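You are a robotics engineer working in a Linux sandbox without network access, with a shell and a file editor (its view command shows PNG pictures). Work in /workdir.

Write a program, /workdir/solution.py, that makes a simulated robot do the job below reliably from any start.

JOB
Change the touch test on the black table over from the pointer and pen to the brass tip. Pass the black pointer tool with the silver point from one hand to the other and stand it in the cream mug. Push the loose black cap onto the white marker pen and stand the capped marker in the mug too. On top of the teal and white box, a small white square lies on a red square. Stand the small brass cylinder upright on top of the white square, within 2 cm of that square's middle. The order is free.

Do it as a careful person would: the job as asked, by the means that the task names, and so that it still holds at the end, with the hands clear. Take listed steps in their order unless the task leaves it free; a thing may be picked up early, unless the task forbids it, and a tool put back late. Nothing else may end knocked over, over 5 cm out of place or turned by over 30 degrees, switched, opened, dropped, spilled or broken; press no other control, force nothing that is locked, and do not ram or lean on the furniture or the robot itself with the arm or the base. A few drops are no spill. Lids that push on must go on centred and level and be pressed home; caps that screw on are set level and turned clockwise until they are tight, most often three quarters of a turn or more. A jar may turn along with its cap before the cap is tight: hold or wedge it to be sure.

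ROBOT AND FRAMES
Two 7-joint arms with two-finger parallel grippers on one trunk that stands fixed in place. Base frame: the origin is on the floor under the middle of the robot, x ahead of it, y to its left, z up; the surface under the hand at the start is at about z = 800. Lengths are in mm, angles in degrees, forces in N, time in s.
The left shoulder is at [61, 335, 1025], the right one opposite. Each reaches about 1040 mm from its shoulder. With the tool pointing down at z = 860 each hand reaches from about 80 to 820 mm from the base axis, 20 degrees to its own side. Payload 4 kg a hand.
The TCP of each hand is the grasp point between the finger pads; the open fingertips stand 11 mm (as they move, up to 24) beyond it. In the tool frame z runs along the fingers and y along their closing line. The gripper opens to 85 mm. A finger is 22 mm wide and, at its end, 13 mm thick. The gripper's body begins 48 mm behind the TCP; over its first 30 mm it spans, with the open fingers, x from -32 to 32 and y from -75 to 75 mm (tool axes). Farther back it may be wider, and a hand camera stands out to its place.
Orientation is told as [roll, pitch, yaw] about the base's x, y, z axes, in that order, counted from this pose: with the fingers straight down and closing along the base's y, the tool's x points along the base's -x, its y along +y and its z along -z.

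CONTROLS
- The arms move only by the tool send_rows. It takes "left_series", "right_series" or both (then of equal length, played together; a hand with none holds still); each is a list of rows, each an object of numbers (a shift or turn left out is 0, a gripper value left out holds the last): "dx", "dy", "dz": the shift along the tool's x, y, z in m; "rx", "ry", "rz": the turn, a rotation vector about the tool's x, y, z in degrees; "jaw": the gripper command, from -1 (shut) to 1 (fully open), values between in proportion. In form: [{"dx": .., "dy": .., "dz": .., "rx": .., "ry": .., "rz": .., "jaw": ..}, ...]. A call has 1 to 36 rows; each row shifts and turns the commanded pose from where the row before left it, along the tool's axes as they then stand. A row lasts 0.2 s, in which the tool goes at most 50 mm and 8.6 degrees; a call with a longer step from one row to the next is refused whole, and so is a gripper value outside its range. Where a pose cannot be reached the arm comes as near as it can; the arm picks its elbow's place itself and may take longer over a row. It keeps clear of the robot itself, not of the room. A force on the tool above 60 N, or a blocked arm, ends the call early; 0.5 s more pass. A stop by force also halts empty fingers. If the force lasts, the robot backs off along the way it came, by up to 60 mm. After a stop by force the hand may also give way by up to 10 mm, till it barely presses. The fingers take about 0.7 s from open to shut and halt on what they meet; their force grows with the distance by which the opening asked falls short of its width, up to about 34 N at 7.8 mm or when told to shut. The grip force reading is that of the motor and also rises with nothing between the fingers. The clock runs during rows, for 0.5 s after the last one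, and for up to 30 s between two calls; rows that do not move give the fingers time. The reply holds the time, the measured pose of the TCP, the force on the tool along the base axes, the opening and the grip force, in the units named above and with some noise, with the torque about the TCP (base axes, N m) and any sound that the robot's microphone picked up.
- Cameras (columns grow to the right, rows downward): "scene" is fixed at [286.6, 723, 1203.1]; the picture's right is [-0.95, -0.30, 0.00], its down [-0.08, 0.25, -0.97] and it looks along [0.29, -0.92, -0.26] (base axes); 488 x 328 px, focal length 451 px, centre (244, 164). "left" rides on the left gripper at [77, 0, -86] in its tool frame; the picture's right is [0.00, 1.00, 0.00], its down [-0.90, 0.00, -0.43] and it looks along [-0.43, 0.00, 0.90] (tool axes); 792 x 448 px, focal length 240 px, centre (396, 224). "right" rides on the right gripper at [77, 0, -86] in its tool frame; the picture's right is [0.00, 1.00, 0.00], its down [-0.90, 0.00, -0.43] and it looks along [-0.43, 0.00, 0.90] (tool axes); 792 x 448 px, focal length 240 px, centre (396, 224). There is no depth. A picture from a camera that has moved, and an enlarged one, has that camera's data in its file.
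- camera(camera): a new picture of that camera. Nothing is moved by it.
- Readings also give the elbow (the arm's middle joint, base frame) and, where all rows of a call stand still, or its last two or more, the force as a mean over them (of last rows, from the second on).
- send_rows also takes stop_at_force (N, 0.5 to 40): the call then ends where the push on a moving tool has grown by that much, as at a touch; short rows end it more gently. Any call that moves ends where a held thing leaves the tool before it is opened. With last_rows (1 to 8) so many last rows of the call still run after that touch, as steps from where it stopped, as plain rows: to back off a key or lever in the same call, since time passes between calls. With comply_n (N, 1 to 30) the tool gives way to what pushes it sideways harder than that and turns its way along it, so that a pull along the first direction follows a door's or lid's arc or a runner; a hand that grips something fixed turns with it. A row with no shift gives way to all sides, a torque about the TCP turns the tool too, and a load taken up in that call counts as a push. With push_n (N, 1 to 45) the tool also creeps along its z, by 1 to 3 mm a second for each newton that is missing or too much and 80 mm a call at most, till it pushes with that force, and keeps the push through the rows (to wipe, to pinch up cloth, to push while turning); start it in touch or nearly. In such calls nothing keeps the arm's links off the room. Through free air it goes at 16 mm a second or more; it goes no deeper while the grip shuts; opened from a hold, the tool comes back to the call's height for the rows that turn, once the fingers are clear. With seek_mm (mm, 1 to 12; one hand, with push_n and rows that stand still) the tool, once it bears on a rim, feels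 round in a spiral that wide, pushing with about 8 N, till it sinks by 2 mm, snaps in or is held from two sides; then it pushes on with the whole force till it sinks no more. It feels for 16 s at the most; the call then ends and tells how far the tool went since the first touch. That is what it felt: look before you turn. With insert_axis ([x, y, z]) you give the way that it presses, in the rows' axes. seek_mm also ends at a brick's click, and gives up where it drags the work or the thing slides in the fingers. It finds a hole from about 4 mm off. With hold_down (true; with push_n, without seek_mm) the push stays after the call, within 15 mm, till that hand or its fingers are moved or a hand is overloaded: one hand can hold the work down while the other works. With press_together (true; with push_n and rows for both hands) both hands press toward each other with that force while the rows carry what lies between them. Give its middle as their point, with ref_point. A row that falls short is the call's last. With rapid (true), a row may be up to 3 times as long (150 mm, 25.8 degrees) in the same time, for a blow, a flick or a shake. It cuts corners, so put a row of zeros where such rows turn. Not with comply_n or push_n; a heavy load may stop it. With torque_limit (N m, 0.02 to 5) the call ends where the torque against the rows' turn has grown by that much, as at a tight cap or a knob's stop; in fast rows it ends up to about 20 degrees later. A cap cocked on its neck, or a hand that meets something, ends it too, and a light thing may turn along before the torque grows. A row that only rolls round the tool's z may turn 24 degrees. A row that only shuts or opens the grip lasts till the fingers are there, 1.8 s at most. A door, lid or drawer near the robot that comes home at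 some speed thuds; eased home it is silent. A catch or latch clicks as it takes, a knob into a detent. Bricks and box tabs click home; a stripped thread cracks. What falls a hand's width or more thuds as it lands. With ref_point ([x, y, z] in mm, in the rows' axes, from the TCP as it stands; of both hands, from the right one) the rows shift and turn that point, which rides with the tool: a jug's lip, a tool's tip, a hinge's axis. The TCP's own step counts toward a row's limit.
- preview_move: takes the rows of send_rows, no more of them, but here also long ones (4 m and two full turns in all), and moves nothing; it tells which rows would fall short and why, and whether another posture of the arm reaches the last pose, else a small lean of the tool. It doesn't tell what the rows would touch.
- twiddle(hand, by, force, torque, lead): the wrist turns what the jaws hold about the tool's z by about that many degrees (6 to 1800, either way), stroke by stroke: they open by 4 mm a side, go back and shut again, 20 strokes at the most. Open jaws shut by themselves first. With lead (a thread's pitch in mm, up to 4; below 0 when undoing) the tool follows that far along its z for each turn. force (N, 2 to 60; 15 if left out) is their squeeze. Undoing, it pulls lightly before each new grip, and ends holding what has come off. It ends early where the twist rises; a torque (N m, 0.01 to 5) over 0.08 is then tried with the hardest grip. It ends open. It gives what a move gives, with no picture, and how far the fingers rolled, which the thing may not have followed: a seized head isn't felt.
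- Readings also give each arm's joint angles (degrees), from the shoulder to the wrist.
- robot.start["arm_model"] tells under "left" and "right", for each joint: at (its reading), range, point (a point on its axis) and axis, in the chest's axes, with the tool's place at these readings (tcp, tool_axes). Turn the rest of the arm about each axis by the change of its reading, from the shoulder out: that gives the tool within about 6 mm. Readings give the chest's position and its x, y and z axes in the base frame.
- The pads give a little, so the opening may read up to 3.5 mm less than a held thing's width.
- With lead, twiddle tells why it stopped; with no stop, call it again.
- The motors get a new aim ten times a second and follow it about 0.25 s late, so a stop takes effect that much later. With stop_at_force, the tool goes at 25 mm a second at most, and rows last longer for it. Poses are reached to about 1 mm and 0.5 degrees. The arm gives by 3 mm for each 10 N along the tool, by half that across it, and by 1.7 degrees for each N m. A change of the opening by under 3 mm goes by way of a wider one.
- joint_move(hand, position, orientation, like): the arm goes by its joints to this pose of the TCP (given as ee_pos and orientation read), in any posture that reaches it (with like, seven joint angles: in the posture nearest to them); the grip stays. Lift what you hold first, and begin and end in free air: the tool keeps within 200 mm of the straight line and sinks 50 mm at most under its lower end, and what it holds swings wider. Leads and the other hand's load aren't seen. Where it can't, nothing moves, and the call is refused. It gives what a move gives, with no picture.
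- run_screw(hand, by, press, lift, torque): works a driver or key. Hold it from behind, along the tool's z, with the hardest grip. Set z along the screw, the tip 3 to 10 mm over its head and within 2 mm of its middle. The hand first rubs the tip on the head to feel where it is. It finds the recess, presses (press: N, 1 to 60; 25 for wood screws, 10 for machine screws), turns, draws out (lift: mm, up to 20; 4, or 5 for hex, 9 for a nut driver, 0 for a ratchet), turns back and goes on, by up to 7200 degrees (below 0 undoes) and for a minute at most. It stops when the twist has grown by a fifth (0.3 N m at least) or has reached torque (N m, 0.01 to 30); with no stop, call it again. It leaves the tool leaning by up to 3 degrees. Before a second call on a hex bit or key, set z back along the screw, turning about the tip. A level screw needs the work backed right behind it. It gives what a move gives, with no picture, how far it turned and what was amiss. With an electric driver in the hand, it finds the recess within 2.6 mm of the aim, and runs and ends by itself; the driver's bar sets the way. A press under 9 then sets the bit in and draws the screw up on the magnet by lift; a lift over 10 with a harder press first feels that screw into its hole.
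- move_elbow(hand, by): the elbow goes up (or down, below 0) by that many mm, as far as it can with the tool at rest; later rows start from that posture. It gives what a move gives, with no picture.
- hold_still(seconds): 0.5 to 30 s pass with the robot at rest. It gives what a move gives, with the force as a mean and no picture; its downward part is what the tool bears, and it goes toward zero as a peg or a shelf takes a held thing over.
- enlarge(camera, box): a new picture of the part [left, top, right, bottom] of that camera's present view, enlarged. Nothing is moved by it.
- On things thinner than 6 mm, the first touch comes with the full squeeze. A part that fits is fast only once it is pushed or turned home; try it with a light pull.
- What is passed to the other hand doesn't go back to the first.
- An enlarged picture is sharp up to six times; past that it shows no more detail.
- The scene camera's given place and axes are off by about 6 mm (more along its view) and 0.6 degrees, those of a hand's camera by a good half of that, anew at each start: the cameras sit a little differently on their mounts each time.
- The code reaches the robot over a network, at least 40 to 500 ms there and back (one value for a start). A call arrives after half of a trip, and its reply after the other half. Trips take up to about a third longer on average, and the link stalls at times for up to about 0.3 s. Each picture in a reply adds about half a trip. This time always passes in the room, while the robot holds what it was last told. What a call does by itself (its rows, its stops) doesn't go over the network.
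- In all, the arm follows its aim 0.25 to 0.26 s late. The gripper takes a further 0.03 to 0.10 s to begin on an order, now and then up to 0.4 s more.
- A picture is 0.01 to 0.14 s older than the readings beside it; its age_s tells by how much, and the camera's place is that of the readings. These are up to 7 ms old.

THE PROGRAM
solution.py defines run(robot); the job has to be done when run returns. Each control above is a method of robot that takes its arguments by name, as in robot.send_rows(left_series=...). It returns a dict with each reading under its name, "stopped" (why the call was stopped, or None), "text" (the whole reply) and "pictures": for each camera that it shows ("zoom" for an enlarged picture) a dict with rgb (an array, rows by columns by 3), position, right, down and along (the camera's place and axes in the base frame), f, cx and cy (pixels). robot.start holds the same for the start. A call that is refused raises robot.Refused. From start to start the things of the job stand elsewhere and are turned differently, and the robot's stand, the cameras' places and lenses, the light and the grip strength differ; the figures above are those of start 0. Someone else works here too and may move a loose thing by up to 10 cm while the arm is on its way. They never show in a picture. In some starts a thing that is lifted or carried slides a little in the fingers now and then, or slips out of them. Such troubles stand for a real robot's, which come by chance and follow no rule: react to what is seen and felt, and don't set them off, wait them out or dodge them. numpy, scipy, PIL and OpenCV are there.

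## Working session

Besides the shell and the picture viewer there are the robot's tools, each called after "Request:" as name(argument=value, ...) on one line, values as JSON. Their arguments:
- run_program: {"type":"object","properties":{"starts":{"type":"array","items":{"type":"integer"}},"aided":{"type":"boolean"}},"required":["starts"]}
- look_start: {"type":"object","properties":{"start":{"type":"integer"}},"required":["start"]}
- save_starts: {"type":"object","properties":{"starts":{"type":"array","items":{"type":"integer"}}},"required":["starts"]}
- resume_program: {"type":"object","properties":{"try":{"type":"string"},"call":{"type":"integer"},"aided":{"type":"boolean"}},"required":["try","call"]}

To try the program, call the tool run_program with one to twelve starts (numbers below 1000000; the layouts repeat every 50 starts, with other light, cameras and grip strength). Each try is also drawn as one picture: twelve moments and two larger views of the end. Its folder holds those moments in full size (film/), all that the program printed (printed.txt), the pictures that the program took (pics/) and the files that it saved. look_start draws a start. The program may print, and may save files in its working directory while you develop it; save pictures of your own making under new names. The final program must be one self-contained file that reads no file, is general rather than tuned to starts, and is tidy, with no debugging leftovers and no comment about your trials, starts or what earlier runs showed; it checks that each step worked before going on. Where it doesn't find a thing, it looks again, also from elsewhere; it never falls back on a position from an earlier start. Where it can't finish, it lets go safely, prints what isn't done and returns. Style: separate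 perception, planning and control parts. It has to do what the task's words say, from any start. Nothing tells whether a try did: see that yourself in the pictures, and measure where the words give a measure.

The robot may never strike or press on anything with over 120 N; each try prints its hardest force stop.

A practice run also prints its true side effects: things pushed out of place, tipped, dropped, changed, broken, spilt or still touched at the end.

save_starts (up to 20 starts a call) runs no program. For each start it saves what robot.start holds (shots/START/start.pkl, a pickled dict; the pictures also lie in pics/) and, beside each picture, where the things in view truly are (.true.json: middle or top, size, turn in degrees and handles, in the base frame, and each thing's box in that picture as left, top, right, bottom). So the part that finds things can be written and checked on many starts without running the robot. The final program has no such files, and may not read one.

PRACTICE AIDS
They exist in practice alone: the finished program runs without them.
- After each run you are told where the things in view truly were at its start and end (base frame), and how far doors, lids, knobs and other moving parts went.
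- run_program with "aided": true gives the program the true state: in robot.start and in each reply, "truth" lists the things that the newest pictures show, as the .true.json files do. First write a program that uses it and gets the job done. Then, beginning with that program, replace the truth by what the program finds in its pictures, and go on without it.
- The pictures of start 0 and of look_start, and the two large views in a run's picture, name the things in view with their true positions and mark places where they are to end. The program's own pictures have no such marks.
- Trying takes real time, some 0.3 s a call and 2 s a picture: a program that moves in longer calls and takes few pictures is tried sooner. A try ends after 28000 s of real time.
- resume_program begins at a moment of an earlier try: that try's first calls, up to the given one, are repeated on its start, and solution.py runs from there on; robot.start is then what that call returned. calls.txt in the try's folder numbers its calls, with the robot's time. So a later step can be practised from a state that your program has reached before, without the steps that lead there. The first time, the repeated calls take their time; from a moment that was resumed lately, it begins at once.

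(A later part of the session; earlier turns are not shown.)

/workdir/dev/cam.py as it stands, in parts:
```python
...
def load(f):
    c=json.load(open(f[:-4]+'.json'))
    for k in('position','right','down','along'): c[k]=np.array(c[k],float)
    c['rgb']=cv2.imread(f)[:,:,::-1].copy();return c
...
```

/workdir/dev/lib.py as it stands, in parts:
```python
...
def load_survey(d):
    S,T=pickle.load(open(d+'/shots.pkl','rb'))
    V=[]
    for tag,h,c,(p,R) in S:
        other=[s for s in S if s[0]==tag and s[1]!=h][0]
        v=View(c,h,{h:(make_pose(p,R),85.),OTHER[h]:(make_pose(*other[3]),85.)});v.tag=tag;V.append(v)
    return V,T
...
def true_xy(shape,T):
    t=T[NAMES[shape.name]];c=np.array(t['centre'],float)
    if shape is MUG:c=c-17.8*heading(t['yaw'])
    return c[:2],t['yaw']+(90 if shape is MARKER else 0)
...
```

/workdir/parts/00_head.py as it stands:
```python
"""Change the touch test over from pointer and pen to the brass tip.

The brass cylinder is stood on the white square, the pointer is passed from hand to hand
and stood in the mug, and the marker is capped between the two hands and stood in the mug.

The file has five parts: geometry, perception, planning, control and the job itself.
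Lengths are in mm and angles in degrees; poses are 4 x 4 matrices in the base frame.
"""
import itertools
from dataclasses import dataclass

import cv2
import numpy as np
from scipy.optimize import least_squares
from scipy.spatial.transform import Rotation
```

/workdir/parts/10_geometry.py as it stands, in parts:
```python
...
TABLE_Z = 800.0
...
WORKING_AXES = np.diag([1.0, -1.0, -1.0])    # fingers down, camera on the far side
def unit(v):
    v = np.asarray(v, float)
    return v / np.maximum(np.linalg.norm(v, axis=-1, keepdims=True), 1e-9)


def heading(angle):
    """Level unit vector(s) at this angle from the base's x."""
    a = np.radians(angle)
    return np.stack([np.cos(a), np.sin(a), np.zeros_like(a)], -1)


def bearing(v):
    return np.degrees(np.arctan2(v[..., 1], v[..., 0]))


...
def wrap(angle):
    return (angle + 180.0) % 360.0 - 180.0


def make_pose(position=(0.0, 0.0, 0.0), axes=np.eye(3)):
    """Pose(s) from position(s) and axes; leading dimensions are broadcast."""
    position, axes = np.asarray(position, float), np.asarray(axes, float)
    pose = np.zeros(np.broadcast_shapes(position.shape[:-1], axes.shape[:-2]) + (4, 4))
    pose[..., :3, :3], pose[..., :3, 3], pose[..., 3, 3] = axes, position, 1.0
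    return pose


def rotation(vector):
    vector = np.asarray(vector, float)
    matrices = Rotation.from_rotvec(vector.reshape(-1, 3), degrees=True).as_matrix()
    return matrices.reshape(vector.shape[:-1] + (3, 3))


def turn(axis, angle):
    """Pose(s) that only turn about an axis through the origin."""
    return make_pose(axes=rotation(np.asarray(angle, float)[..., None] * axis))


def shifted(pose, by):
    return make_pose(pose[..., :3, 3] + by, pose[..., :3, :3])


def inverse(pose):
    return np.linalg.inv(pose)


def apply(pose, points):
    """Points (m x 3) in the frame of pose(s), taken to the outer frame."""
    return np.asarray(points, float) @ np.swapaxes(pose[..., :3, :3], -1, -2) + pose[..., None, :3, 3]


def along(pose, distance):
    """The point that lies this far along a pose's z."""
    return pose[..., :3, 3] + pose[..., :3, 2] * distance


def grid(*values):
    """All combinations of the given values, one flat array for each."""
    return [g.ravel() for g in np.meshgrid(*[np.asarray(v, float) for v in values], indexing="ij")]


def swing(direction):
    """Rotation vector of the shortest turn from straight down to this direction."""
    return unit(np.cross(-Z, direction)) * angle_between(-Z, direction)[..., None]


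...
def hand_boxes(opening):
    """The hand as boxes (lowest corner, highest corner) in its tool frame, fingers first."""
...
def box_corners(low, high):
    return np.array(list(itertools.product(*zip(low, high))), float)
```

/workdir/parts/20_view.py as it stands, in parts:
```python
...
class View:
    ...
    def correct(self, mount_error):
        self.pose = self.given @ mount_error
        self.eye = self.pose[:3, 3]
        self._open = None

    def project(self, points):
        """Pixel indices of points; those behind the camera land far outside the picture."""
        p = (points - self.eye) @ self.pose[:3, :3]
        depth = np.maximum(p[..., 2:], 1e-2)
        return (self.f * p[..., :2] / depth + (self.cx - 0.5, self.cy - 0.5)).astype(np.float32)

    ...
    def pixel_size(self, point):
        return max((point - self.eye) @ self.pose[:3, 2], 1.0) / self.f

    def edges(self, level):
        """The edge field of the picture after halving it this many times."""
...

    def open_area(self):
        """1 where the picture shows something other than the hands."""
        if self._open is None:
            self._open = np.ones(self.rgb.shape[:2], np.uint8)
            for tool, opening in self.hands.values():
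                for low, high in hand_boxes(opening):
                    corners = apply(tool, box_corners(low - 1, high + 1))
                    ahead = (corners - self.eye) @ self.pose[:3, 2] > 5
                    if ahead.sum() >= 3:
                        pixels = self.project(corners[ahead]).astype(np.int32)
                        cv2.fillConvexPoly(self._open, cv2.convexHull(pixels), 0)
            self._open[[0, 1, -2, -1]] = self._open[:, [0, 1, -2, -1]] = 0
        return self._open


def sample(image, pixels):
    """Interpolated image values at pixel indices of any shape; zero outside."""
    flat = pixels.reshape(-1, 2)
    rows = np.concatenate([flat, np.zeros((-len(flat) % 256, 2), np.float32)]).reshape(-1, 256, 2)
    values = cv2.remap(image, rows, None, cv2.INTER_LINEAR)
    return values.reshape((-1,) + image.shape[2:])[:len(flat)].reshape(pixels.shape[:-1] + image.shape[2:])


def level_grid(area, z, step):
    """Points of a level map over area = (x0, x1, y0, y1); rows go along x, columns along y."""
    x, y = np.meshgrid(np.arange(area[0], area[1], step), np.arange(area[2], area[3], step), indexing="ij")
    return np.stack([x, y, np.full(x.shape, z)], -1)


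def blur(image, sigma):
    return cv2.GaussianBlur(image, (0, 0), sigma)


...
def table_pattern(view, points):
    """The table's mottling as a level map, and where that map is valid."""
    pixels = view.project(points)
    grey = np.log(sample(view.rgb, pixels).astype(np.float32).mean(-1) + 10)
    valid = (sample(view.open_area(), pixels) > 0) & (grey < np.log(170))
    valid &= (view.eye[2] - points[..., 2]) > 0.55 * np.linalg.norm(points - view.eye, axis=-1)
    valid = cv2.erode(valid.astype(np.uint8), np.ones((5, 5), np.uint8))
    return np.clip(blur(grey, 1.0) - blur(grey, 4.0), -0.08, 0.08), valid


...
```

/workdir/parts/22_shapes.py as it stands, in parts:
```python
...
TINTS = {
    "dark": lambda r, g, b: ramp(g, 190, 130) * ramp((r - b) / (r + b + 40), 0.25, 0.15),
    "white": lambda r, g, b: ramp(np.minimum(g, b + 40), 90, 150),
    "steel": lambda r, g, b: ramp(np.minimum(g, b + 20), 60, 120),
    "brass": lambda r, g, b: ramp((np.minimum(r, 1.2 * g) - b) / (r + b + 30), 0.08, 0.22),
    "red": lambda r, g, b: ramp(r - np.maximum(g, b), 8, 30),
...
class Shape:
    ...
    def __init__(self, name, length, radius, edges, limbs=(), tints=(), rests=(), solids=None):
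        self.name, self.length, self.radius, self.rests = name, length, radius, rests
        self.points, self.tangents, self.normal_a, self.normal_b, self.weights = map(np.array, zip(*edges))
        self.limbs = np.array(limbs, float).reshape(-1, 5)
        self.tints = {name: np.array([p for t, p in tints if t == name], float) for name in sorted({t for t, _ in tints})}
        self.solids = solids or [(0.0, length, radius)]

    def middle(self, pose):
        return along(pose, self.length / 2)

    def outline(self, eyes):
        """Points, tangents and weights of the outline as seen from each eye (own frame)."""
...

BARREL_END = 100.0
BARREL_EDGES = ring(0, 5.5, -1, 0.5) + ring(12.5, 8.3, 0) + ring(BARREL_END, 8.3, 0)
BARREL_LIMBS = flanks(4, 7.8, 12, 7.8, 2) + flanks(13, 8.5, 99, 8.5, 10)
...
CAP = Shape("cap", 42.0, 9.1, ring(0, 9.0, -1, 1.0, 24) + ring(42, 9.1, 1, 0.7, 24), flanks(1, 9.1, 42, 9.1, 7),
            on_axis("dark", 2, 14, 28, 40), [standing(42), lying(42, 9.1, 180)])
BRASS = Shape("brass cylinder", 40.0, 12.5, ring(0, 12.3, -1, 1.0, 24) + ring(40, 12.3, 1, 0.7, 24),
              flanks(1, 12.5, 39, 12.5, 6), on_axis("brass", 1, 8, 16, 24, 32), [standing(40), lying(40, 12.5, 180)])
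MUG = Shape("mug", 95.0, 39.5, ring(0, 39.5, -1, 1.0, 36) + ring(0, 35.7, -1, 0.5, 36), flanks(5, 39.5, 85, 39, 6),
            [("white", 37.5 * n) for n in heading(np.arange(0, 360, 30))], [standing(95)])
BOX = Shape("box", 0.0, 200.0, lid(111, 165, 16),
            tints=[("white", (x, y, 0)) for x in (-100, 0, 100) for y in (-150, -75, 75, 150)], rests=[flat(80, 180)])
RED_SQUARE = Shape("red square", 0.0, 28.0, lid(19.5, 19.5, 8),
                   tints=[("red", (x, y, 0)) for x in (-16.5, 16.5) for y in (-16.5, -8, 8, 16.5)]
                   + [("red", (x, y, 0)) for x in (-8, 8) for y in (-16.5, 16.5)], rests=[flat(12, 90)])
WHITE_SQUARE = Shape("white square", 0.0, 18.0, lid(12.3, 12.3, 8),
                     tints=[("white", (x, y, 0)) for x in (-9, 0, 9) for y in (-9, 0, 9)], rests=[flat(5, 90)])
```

View /workdir/dev/m1.png

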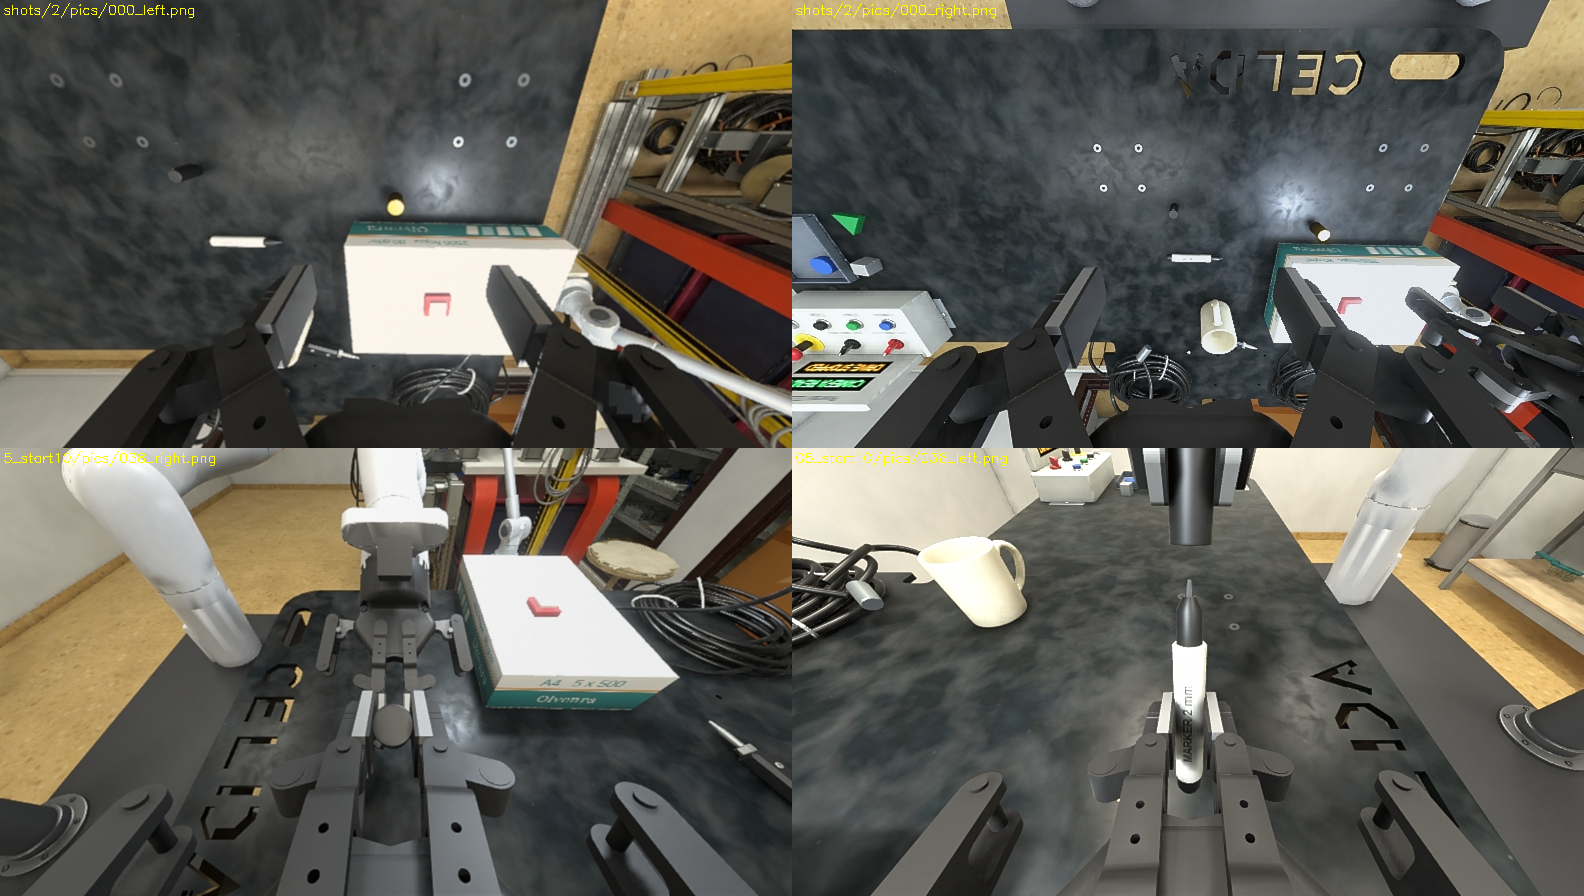

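```bash
cd /workdir; python3 - <<'E'
import pickle
S,T=pickle.load(open('runs/006_start7/shots.pkl','rb'))
for n,t in T.items(): print(n,t['centre'],t.get('size'),t.get('yaw'))
print(t)
for s in S:
    print(s[0],s[1],s[2]['rgb'].shape,s[2]['f'],list(s[2].keys()) if s[0]=='start' else '')
E
cat runs/005_start10/printed.txt | cut -c1-330 | sed -n 14,60p
```

```text
black pointer tool [741.0, -47.0, 811.0] [118.0, 24.0, 22.0] 8.0
mug [661.0, -174.0, 847.0] [116.0, 78.0, 95.0] -1.0
white marker pen [572.0, -136.0, 808.0] [17.0, 17.0, 129.0] -2.0
brass test cylinder [449.0, 126.0, 820.0] [25.0, 25.0, 40.0] -136.0
white square [640.0, 190.0, 894.0] [25.0, 25.0, 5.0] 0.0
red test square [640.0, 190.0, 886.0] [40.0, 40.0, 12.0] 0.0
lamp head [648.0, 285.0, 1375.0] None None
teal and white box [653.0, 217.0, 840.0] [222.0, 330.0, 80.0] -1.0
black marker cap [449.0, -180.0, 821.0] [21.0, 18.0, 42.0] 0.0
lower lamp arm [598.0, 513.0, 1084.0] None None
camera lead [828.0, 189.0, 1028.0] None None
lamp swivel foot [658.0, 428.0, 890.0] None None
big black cable coil [987.0, -258.0, 856.0] [300.0, 239.0, 111.0] 0.0
white nylon spacer [899.0, -150.0, 801.0] [8.0, 8.0, 3.0] 0.0
{'name': 'white nylon spacer', 'centre': [899.0, -150.0, 801.0], 'size': [8.0, 8.0, 3.0], 'yaw': 0.0, 'tilt': 0, 'foot_top_z': [800.0, 803.0]}
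start left (448, 792, 3) 240.0 ['position', 'right', 'down', 'along', 'f', 'cx', 'cy', 'age_s', 'rgb']
start right (448, 792, 3) 240.0 ['position', 'right', 'down', 'along', 'f', 'cx', 'cy', 'age_s', 'rgb']
mid left (448, 792, 3) 240.0 
mid right (448, 792, 3) 240.0 
near left (448, 792, 3) 240.0 
nearz left (448, 792, 3) 480.0 
near right (448, 792, 3) 240.0 
nearz right (448, 792, 3) 480.0 
far left (448, 792, 3) 240.0 
farz left (448, 792, 3) 480.0 
far right (448, 792, 3) 240.0 
farz right (448, 792, 3) 480.0 
   truth [('white marker pen', [400.0, 62.0, 917.0], -97.0, 25), ('black marker cap', [449.0, -80.0, 821.0], 0.0, 0)]
[444.57 -83.72 839.89] right t 48.3 p [445.3 -82.8 838.4] F [-0.2, 0.0, -0.4] [-1.2, 0.4, 0.1] w 42.7 0.0 q [32.0, 30.8, 6.1, 141.1, -160.2, 33.2, 171.7] None []
jaw right t 50.2 p [444.9 -83.  838.4] F [-0.7, 0.7, -0.5] [0.0, -0.3, 0.5] w 18.4 20.7 q [31.9, 31.0, 6.3, 141.5, -160.2, 34.2, 171.9] None []
[444.57 -83.72 939.89] right t 52.2 p [445.2 -84.6 939.5] F [0.0, 0.2, 0.3] [-0.6, 0.5, -0.3] w 18.4 20.6 q [23.7, 11.7, -3.6, 134.9, -130.6, 9.8, 141.5] None []
   truth [('white marker pen', [400.0, 62.0, 917.0], -97.0, 25), ('black marker cap', [448.0, -81.0, 922.0], 0.0, 0)]
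[ 400.63  -63.8  1022.51] right t 56.0 p [ 401.   -64.3 1023.8] F [0.6, -0.4, -0.5] [-0.7, 0.1, -0.3] w 18.4 20.7 q [-16.4, 24.0, -17.8, 122.2, -70.3, 64.0, 140.3] None []
   truth [('white marker pen', [400.0, 62.0, 917.0], -97.0, 25), ('black marker cap', [400.0, -56.0, 1010.0], 47.0, 20)]
   truth [('white marker pen', [400.0, 62.0, 917.0], -97.0, 25), ('black marker cap', [400.0, -56.0, 1010.0], 47.0, 20)]
[ 400.61    8.31 1017.98] right t 59.8 p [ 399.9    7.3 1018.6] F [0.0, -0.2, -0.2] [1.1, 0.8, -0.3] w 18.4 20.8 q [-7.5, 25.8, -22.1, 121.8, -79.3, 54.9, 141.0] None []
   truth [('white marker pen', [400.0, 62.0, 917.0], -97.0, 25), ('black marker cap', [399.0, 16.0, 1005.0], 47.0, 21)]
   truth [('white marker pen', [400.0, 62.0, 917.0], -97.0, 25), ('black marker cap', [399.0, 16.0, 1005.0], 47.0, 21)]
[ 400.57   12.52 1008.91] right t 63.4 p [ 400.    13.  1008.7] F [0.6, 0.3, 0.3] [-0.3, -0.7, -0.2] w 18.4 20.9 q [-6.5, 27.1, -22.3, 122.0, -80.4, 53.4, 142.1] None []
[ 400.54   14.62 1004.37] right t 64.9 p [ 400.5   15.1 1004.4] F [-0.2, 0.9, 1.0] [0.6, -0.3, 0.4] w 18.4 20.6 q [-6.5, 28.3, -22.5, 122.3, -81.8, 53.3, 144.2] None []
[400.52  16.73 999.84] right t 66.3 p [ 401.    16.5 1000.1] F [-0.3, -0.2, -0.9] [1.0, -0.8, 1.5] w 18.4 20.7 q [-6.1, 28.7, -22.5, 122.5, -82.3, 52.6, 145.1] None []
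[400.5   18.83 995.3 ] right t 67.8 p [400.7  20.5 996. ] F [0.2, -1.0, -2.5] [-0.8, -0.2, 2.5] w 18.4 21.0 q [-5.4, 29.3, -22.7, 122.4, -82.9, 51.9, 145.5] None []
[400.48  20.94 990.77] right t 69.2 p [399.9  22.6 990.6] F [1.3, -3.6, -2.6] [-0.3, 3.2, 1.9] w 18.4 20.8 q [-5.3, 30.3, -22.9, 123.1, -84.6, 51.5, 147.7] None []
[400.47  21.57 989.41] right t 70.7 p [400.   22.  989.2] F [0.8, -4.1, -3.3] [-0.3, 3.5, 3.2] w 18.4 20.7 q [-5.3, 30.6, -22.8, 122.8, -84.0, 51.6, 147.6] None []
[400.46  22.2  988.05] right t 72.1 p [399.9  22.1 988.9] F [1.1, -4.0, -3.2] [-1.4, 4.0, 2.4] w 18.4 20.9 q [-5.2, 30.6, -22.8, 122.9, -84.0, 51.5, 147.6] None []
[400.46  22.83 986.69] right t 73.6 p [400.8  22.6 986.8] F [1.6, -4.6, -3.6] [-1.1, 4.3, 3.6] w 18.4 20.5 q [-5.1, 30.9, -22.7, 122.9, -84.4, 51.3, 147.9] None []
[400.45  23.46 985.32] right t 75.0 p [401.2  23.3 985.6] F [2.2, -4.1, -4.3] [-1.8, 4.4, 3.2] w 18.4 20.7 q [-4.9, 31.0, -22.7, 122.8, -84.5, 51.1, 147.9] None []
[400.44  24.09 983.96] right t 76.5 p [400.3  24.2 983.5] F [0.4, -4.4, -4.8] [-1.2, 4.8, 4.9] w 18.4 21.1 q [-4.8, 31.2, -22.8, 123.2, -85.2, 50.8, 148.7] None []
[400.44  24.73 982.6 ] right t 77.9 p [400.8  24.8 982.5] F [0.9, -4.0, -3.4] [-1.2, 4.8, 4.1] w 18.4 20.6 q [-4.7, 31.4, -22.8, 123.1, -85.2, 50.7, 148.7] None []
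[400.43  25.36 981.24] right t 79.4 p [400.2  25.2 981.6] F [1.3, -4.9, -4.4] [-0.7, 6.3, 4.8] w 18.4 21.0 q [-4.7, 31.5, -22.8, 123.2, -85.5, 50.6, 149.2] None []
[400.42  25.99 979.88] right t 80.8 p [399.9  25.4 981. ] F [1.4, -3.9, -5.9] [-1.0, 3.3, 5.4] w 18.4 21.0 q [-4.8, 31.9, -22.9, 123.2, -85.6, 50.8, 150.1] None []
[400.42  26.62 978.52] right t 82.3 p [400.9  26.  979.4] F [1.4, -4.1, -9.2] [-1.7, 3.8, 7.6] w 18.4 20.6 q [-4.5, 31.9, -22.8, 123.1, -85.6, 50.4, 149.7] None []
[400.41  27.25 977.16] right t 83.7 p [401.1  26.8 978.6] F [1.7, 0.3, -12.3] [-1.3, 0.6, 12.4] w 18.4 21.2 q [-4.6, 32.5, -22.9, 123.3, -86.3, 50.7, 150.4] None []
[400.4   27.88 975.8 ] right t 85.2 p [401.2  27.4 976.8] F [1.2, 2.0, -16.6] [-2.4, -1.8, 15.8] w 18.4 21.7 q [-4.3, 32.3, -22.9, 123.5, -86.8, 50.1, 150.8] None []
[400.4   28.51 974.44] right t 86.7 p [401.1  27.9 975.3] F [1.2, 4.3, -18.1] [-2.6, -4.5, 18.3] w 18.4 20.5 q [-4.2, 32.5, -22.9, 123.2, -86.4, 50.0, 150.4] None ['heard: snap']
[400.39  29.15 973.08] right t 88.1 p [400.3  28.  973.8] F [0.4, 5.3, -20.8] [-1.7, -6.0, 20.4] w 18.4 20.7 q [-4.2, 32.8, -22.9, 123.6, -87.0, 50.0, 151.6] None []
   truth [('white marker pen', [400.0, 64.0, 911.0], -98.0, 28), ('black marker cap', [400.0, 37.0, 961.0], 46.0, 24)]
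[400.31  27.16 975.61] right t 90.6 p [400.2  27.2 974.6] F [0.5, 4.5, -18.3] [-0.2, -4.4, 18.6] w 18.4 20.2 q [-4.3, 32.6, -22.9, 123.5, -86.6, 50.0, 151.1] None []
[400.32  26.32 977.43] right t 92.0 p [400.4  27.  976.2] F [0.6, 3.7, -14.9] [-0.5, -3.5, 16.0] w 18.4 20.4 q [-4.3, 32.5, -22.8, 123.2, -86.0, 50.3, 150.1] None []
[400.33  25.47 979.24] right t 93.5 p [400.1  26.  977.5] F [-1.2, 1.2, -10.6] [0.7, -1.0, 11.2] w 18.4 20.6 q [-4.4, 32.1, -22.8, 123.3, -85.9, 50.3, 149.9] None []
[400.34  24.63 981.06] right t 94.9 p [400.   25.2 978.8] F [-1.0, -2.4, -6.4] [0.0, 1.8, 6.1] w 18.4 21.1 q [-4.5, 31.8, -22.8, 123.4, -85.8, 50.3, 149.9] None []
[400.34  23.79 982.87] right t 96.4 p [400.1  25.  981.2] F [-0.7, -4.1, -1.5] [0.7, 4.0, 0.5] w 18.4 20.9 q [-4.6, 31.5, -22.8, 123.1, -85.3, 50.6, 149.0] None []
[400.35  22.95 984.68] right t 97.8 p [399.7  23.7 983.6] F [-1.3, -6.7, 3.4] [1.2, 5.9, -3.0] w 18.4 21.2 q [-4.8, 31.1, -22.7, 123.1, -84.8, 50.8, 148.3] None []
   truth [('white marker pen', [400.0, 58.0, 920.0], -98.0, 27), ('black marker cap', [399.0, 33.0, 971.0], 46.0, 24)]
jaw left t 101.4 p [399.5  75.  924.5] F [-0.3, 1.3, -0.6] [0.0, 0.9, -0.1] w 42.6 0.1 q [-49.7, 74.2, -78.6, 125.5, 18.2, 16.8, 71.3] None []
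[400.04 152.26 953.18] left t 103.2 p [400.9 156.3 948.7] F [0.6, 0.0, -0.4] [-0.6, -0.4, 0.4] w 42.6 0.0 q [-63.0, 75.2, -84.7, 121.6, 16.7, 34.0, 74.1] None []
   truth [('white marker pen', [400.0, 54.0, 920.0], -98.0, 24), ('black marker cap', [400.0, 30.0, 972.0], 46.0, 24)]
   truth [('white marker pen', [400.0, 54.0, 920.0], -98.0, 24), ('black marker cap', [399.0, 30.0, 972.0], 46.0, 24)]
hold right t 107.2 p [400.2  21.  984.7] F [0.4, 0.4, -0.9] [-0.5, 0.5, -0.6] w 18.4 20.9 q [-5.0, 30.7, -22.5, 122.9, -83.8, 51.0, 147.1] None []
```

```bash
cd /workdir; cp -r parts dev/parts_old; 
python3 - <<'E'
import re
p='parts/00_head.py';s=open(p).read()
s=s.replace("import itertools\n","import functools\nimport itertools\n");open(p,'w').write(s)

p='parts/10_geometry.py';s=open(p).read()
s=s.replace('''def grid(*values):''','''def turned_about(pose, point, vector):
    """Pose(s) turned by rotation vector(s) about a point."""
    return shifted(make_pose(axes=rotation(vector)) @ shifted(pose, -point), point)


def distance_between(a, b, lever=100.0):
    """How far poses are apart, a turn counting as the way that it moves the end of a lever."""
    turning = np.linalg.norm(a[..., :3, :3] - b[..., :3, :3], axis=(-2, -1)) / np.sqrt(2)
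    return np.linalg.norm(a[..., :3, 3] - b[..., :3, 3], axis=-1) + lever * turning


def grid(*values):''')
open(p,'w').write(s)

p='parts/20_view.py';s=open(p).read()
s=s.replace("        self._open = None\n\n    def project","        self._depth = None\n\n    def project")
a=s.index("    def open_area(self):");b=s.index("def sample(")
s=s[:a]+'''    def depth_of(self, points):
        return (points - self.eye) @ self.pose[:3, 2]

    def shows(self, points):
        """Whether points lie in the picture and are not hidden by a hand."""
        if self._depth is None:
            self._depth = np.full(self.rgb.shape[:2], 1e4, np.float32)
            parts = [apply(tool, box_corners(low - 0.5, high + 0.5))
                     for tool, opening in self.hands.values() for low, high in hand_boxes(opening)]
            for corners in sorted(parts, key=lambda part: -self.depth_of(part).mean()):
                depths = self.depth_of(corners)
                if np.sum(depths > 5) >= 3:
                    pixels = self.project(corners[depths > 5]).round().astype(np.int32)
                    cv2.fillConvexPoly(self._depth, cv2.convexHull(pixels), float(depths.mean()))
            self._depth[[0, 1, -2, -1]] = self._depth[:, [0, 1, -2, -1]] = 0
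        return sample(self._depth, self.project(points), cv2.INTER_NEAREST) > np.abs(self.depth_of(points))


'''+s[b:]
s=s.replace("def sample(image, pixels):","def sample(image, pixels, method=cv2.INTER_LINEAR):").replace("rows, None, cv2.INTER_LINEAR)","rows, None, method)")
s=s.replace("valid = (sample(view.open_area(), pixels) > 0) & (grey < np.log(170))","valid = view.shows(points) & (grey < np.log(170))")
s=s.replace("return max((point - self.eye) @ self.pose[:3, 2], 1.0) / self.f","return max(self.depth_of(point), 1.0) / self.f")
open(p,'w').write(s)
E
cat > parts/24_fit.py <<'E'
# --- fitting shapes to pictures --------------------------------------------------------

def edge_field(rgb):
    """Edge direction (as cosine and sine of twice its angle) times a saturating strength."""
    image = blur(np.sqrt(rgb.astype(np.float32) + 15), 0.8)
    grey = image.mean(-1, keepdims=True)
    image = np.concatenate([grey, 0.35 * (image - grey)], -1)
    gx, gy = cv2.Sobel(image, cv2.CV_32F, 1, 0) / 8, cv2.Sobel(image, cv2.CV_32F, 0, 1) / 8
    xx, yy, xy = (gx * gx).sum(-1), (gy * gy).sum(-1), (gx * gy).sum(-1)
    strength = np.sqrt(xx + yy) + 1e-6
    floor = 0.7 * blur(strength, 4.0) + 1.2 * np.median(strength) + 0.005
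    return np.stack([xx - yy, 2 * xy], -1) / (strength * (strength + floor))[..., None]


def doubled(du, dv):
    """Cosine and sine of twice the angle of the normal to the direction (du, dv)."""
    return np.stack([dv * dv - du * du, -2 * du * dv], -1) / (du * du + dv * dv + 1e-12)[..., None]


def tint_of(name, rgb):
    return TINTS[name](*np.moveaxis(rgb.astype(np.float32), -1, 0))


def view_score(shape, poses, view, grain):
    """How well one view shows the shape at each pose, from 0 to 1."""
    points, tangents, weights = shape.outline(apply(inverse(poses), [view.eye])[:, 0])
    points = apply(poses, points)
    pixels = view.project(points)
    steps = view.project(points + 0.5 * tangents @ np.swapaxes(poses[:, :3, :3], 1, 2)) - pixels
    level = int(np.clip(np.round(np.log2(grain / view.pixel_size(points[:, 0].mean(0)))), 0, 4))
    fits = np.sum(sample(view.edges(level), pixels / 2 ** level) * doubled(steps[..., 0], steps[..., 1]), -1)
    shown = weights * view.shows(points)
    score = np.sum(shown * fits, -1) / np.maximum(shown.sum(-1), 0.6 * weights.sum(-1) + 1e-6)
    for name, spots in shape.tints.items():
        spots = apply(poses, spots)
        clear = view.shows(spots)
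        match = np.sum(clear * tint_of(name, sample(view.rgb, view.project(spots))), -1)
        score = score * (0.3 + 0.7 * (match + 0.1) / (clear.sum(-1) + 0.1))
    return score


def score_poses(shape, poses, views, grain, holder=None):
    """Joint score of poses; with a holder they are meant in that hand's tool frame."""
    scores = [view_score(shape, view.hands[holder][0] @ poses if holder else poses, view, grain) for view in views]
    return np.sort(scores, 0)[::-1][:max(2, (len(views) + 1) // 2)].mean(0)


def refine(shape, pose, views, pivot, motions, reach, finest, holder=None, pull=0.0):
    """The best (pose, score) within reach of a pose, searched from coarse to fine.

    Each row of motions is a shift and a turn about the pivot for one mm of one freedom;
    pull is the score that is given up for straying as far as the reach.
    """
    motions = np.array(motions, float)
    centres = np.zeros((1, len(motions)))
    step, count = reach / 3, 3
    while True:
        offsets = np.stack(grid(*[np.arange(-count, count + 1.0) * step] * len(motions)), -1)
        trials = np.unique((centres[:, None] + offsets).reshape(-1, len(motions)).round(3), axis=0)
        poses = shifted(turned_about(pose, pivot, trials @ motions[:, 3:]), trials @ motions[:, :3])
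        scores = score_poses(shape, poses, views, max(0.6 * step, finest), holder)
        order = np.argsort(pull * np.linalg.norm(trials, axis=1) / reach - scores)
        if step <= finest:
            return poses[order[0]], float(scores[order[0]])
        centres, step, count = trials[order[:4]], step / 2, 1


def shift_along(axis):
    return [*axis, 0, 0, 0]


def turn_about(axis, lever):
    return [0, 0, 0, *np.degrees(axis / lever)]


def views_of(shape, pose, views, most=6):
    """The views that show a thing best."""
    points = apply(pose, shape.points)
    showing = [view for view in views if view.shows(points).mean() > 0.4]
    return sorted(showing, key=lambda view: view.pixel_size(points[0]))[:most]


def fit_resting(shape, pose, views, reach=6.0, finest=0.5):
    """Refine the pose of a thing that rests on a level support."""
    views = views_of(shape, pose, views)
    if not views:
        return pose, 0.0
    motions = [shift_along(X), shift_along(Y)]
    if shape.length == 0 or abs(pose[2, 2]) < 0.9:
        motions.append(turn_about(Z, max(shape.length / 2, shape.radius)))
    return refine(shape, pose, views, shape.middle(pose), motions, reach, finest)


def fit_held(shape, grip, views, holder):
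    """Refine the pose of a thing in a tool frame; between the pads it can only slide and swivel."""
    motions = [shift_along(X), shift_along(Z), turn_about(Y, max(0.4 * shape.length, 35.0))]
    fits = [refine(shape, grip, views, 15 * Z, motions, reach, 0.3, holder, pull=0.001 * reach) for reach in (5.0, 18.0)]
    return max(fits, key=lambda fit: fit[1] - 0.001 * distance_between(fit[0], grip))


def fit_in_mug(shape, mug, views, front_down):
    """The best (pose, score) of a thing that stands on the mug's floor and leans on its wall."""
    x, y, lean_to, rim = grid(np.arange(-30, 31, 6), np.arange(-30, 31, 6), np.arange(0, 360, 15), (0.55, 1.0))
    feet = along(mug, MUG_DEPTH - 2) + np.outer(x, X) + np.outer(y, Y)
    down = unit(feet - mug[:3, 3] - heading(lean_to) * rim[:, None] * (MUG_BORE - shape.radius))
    poses = make_pose(feet - shape.length * down, rotation(swing(down)) @ rotation(lean_to[:, None] * Z) @ WORKING_AXES)
    poses = poses[np.hypot(x, y) < MUG_BORE - 2]
    poses = poses if front_down else poses @ shape.reversal
    motions = [shift_along(X), shift_along(Y), turn_about(X, 60), turn_about(Y, 60)]
    likely = poses[np.argsort(-score_poses(shape, poses, views, 2.0))[:3]]
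    return max((refine(shape, pose, views, shape.middle(pose), motions, 3.0, 0.6) for pose in likely), key=lambda fit: fit[1])


def propose(shape, rest, views, area, support, count, step=2.0):
    """Likely poses of a resting thing, by matching its top view to level maps of the views."""
    margin = max(shape.length / 2 if rest.period else 0, shape.radius) + 3 * step
    half = int(margin / step)
    points = level_grid(np.add(area, np.array([-1, 1, -1, 1]) * half * step), support + rest.level, step)
    maps, cover = 0.0, 0.0
    for view in views:
        shrink = int(np.clip(np.log2(step / view.pixel_size(points.mean((0, 1)))), 0, 2))
        rgb = sample(blur(view.rgb, 0.5 * 2 ** shrink), view.project(points))
        seen = cv2.erode(view.shows(points).astype(np.float32), np.ones((3, 3), np.uint8))[..., None]
        maps = maps + seen * np.dstack([edge_field(rgb)] + [tint_of(name, rgb) for name in shape.tints])
        cover = cover + seen
    maps = maps / (cover + 0.5)

    def respond(channel, spots, weights):
        kernel = np.zeros((2 * half + 1, 2 * half + 1), np.float32)
        np.add.at(kernel, tuple(np.round(spots[:, :2] / step).astype(int).T + half), weights)
        return cv2.filter2D(maps[..., channel], -1, blur(kernel, 0.6))[half:-half, half:-half]

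    spots, tangents, weights = (a[0] for a in shape.outline(apply(inverse(rest.pose), [1000 * Z])))
    yaws = np.arange(0, rest.period, np.degrees(3 * step / margin)) if rest.period else [0.0]
    responses = []
    for yaw in yaws:
        pose = turn(Z, yaw) @ rest.pose
        direction = tangents @ pose[:3, :3].T
        wanted = doubled(direction[:, 1], direction[:, 0]) * (weights / weights.sum())[:, None]
        response = sum(respond(k, apply(pose, spots), wanted[:, k]) for k in (0, 1))
        for k, tinted in enumerate(shape.tints.values()):
            response = response * (0.1 + respond(2 + k, apply(pose, tinted), 1 / len(tinted)))
        responses.append(response)
    best, best_yaw = np.max(responses, 0), np.argmax(responses, 0)
    poses = []
    for _ in range(count):
        i, j = np.unravel_index(best.argmax(), best.shape)
        place = points[i + half, j + half] - rest.level * Z
        poses.append(make_pose(place) @ turn(Z, yaws[best_yaw[i, j]]) @ rest.pose)
        cv2.circle(best, (int(j), int(i)), int(12 / step), -1.0, -1)
    return poses


def search(shape, views, area, support=TABLE_Z, count=6):
    """Candidates (pose, score) for a thing that rests in any of its ways within an area."""
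    return [fit_resting(shape, pose, views, finest=1.0)
            for rest in shape.rests for pose in propose(shape, rest, views, area, support, count)]


def around(point, reach):
    return point[0] - reach, point[0] + reach, point[1] - reach, point[1] + reach


def handle_bearing(mug, views):
    """The direction in which the mug's handle stands out."""
    bearings = np.arange(0, 360, 5.0)
    arch = [(52, 78), (62, 75), (69, 66), (72, 52), (66, 36)]
    foot = along(mug, MUG.length)
    points = np.stack([foot + r * heading(bearings) + z * Z for r, z in arch], 1)
    votes, cover = 0.0, 1.0
    for view in views:
        seen = view.shows(points)
        votes = votes + np.sum(seen * (1 - tint_of("white", sample(view.rgb, view.project(points)))), -1)
        cover = cover + seen.sum(-1)
    darkness = (votes + 0.5) / cover
    return bearings[np.argmin(darkness + 0.5 * (np.roll(darkness, 1) + np.roll(darkness, -1)))]


E
python3 - <<'E'
p='/workdir/parts/22_shapes.py';s=open(p).read()
s=s.replace('''        self.solids = solids or [(0.0, length, radius)]
''','''        self.solids = solids or [(0.0, length, radius)]
        self.reversal = make_pose(length * Z) @ turn(X, 180)
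''')
s=s.replace("BARREL_END = 100.0\n","MUG_BORE, MUG_DEPTH = 35.5, 87.0\nBARREL_END = 100.0\n")
open(p,'w').write(s)
E
cat > dev/t_det.py <<'E'
from lib import *
cal=pickle.load(open('/workdir/dev/cal.pkl','rb'))
tags=sys.argv[1].split(',')
for d in sorted(glob.glob('/workdir/runs/006_*')):
    V,T=load_survey(d)
    for v in V:v.correct(cal[d][v.hand])
    V=[v for v in V if v.tag in tags];out=d[-7:]+' ';t0=time.time()
    for sh,sup,area in((BOX,800,(500,900,50,450)),(RED_SQUARE,880,None),(WHITE_SQUARE,892,None),(CAP,800,(300,1000,-450,250)),(BRASS,800,(300,1000,-450,250))):
        xy,yaw=true_xy(sh,T)
        f=sorted(search(sh,V,area or around(xy+5,100 if sh is RED_SQUARE else 15),sup,6 if sh.length else 3),key=lambda c:-c[1])
        err=[np.linalg.norm(sh.middle(p)[:2]-xy) for p,s in f]
        bad=[s for (p,s),e in zip(f,err) if e>25]
        out+=f'| {sh.name[:3]} {err[0]:.1f} {f[0][1]:.2f}/{max(bad+[0]):.2f} '
        if sh is BOX:out+=f'{wrap(bearing(f[0][0][:3,0])-yaw):.1f} '
        if sh.length:out+=f'{max(s for p,s in f if abs(p[2,2])<.5):.2f} '
    print(out,round(time.time()-t0))
E
cd dev; python3 t_det.py start,mid,near,far
```

```text
_start0 | box 1.0 0.75/0.50 179.8 | red 2.0 0.48/0.00 | whi 1.0 0.53/0.00 | cap 0.0 0.58/0.30 0.30 | bra 1.0 0.62/0.20 0.25  24
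_start1 | box 1.0 0.69/0.00 179.8 | red 2.2 0.53/0.00 | whi 1.4 0.56/0.00 | cap 0.0 0.56/0.30 0.30 | bra 1.0 0.67/0.21 0.47  19
start11 | box 1.4 0.75/0.51 179.6 | red 0.0 0.49/0.00 | whi 1.0 0.55/0.00 | cap 1.0 0.56/0.29 0.29 | bra 0.0 0.51/0.19 0.19  18
start13 | box 1.0 0.69/0.00 179.8 | red 1.4 0.45/0.00 | whi 1.4 0.51/0.00 | cap 1.0 0.54/0.30 0.30 | bra 1.0 0.60/0.19 0.19  18
start15 | box 0.0 0.73/0.49 179.8 | red 1.0 0.50/0.00 | whi 1.4 0.56/0.00 | cap 1.0 0.54/0.34 0.34 | bra 0.0 0.66/0.18 0.18  18
start17 | box 3.0 0.61/0.42 179.8 | red 2.2 0.44/0.16 | whi 2.2 0.47/0.00 | cap 1.4 0.52/0.33 0.33 | bra 1.0 0.59/0.21 0.21  18
start19 | box 0.0 0.68/0.41 179.8 | red 0.0 0.47/0.00 | whi 0.0 0.50/0.00 | cap 1.0 0.54/0.33 0.33 | bra 0.0 0.64/0.20 0.26  17
start23 | box 1.0 0.76/0.49 179.8 | red 1.0 0.52/0.00 | whi 1.0 0.61/0.00 | cap 1.0 0.56/0.32 0.32 | bra 1.0 0.64/0.17 0.17  17
start29 | box 0.0 0.72/0.49 179.6 | red 0.0 0.55/0.00 | whi 1.0 0.59/0.00 | cap 1.0 0.56/0.33 0.33 | bra 0.0 0.66/0.23 0.27  17
_start3 | box 1.4 0.64/0.00 179.6 | red 2.0 0.49/0.00 | whi 2.0 0.51/0.00 | cap 1.4 0.52/0.32 0.32 | bra 1.0 0.67/0.20 0.21  18
_start5 | box 0.0 0.60/0.00 179.8 | red 0.0 0.44/0.00 | whi 0.0 0.52/0.00 | cap 1.4 0.53/0.30 0.30 | bra 1.0 0.67/0.27 0.27  17
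_start7 | box 2.2 0.67/0.43 179.6 | red 1.0 0.50/0.00 | whi 1.0 0.52/0.00 | cap 1.4 0.56/0.29 0.29 | bra 1.4 0.45/0.30 0.30  18
```

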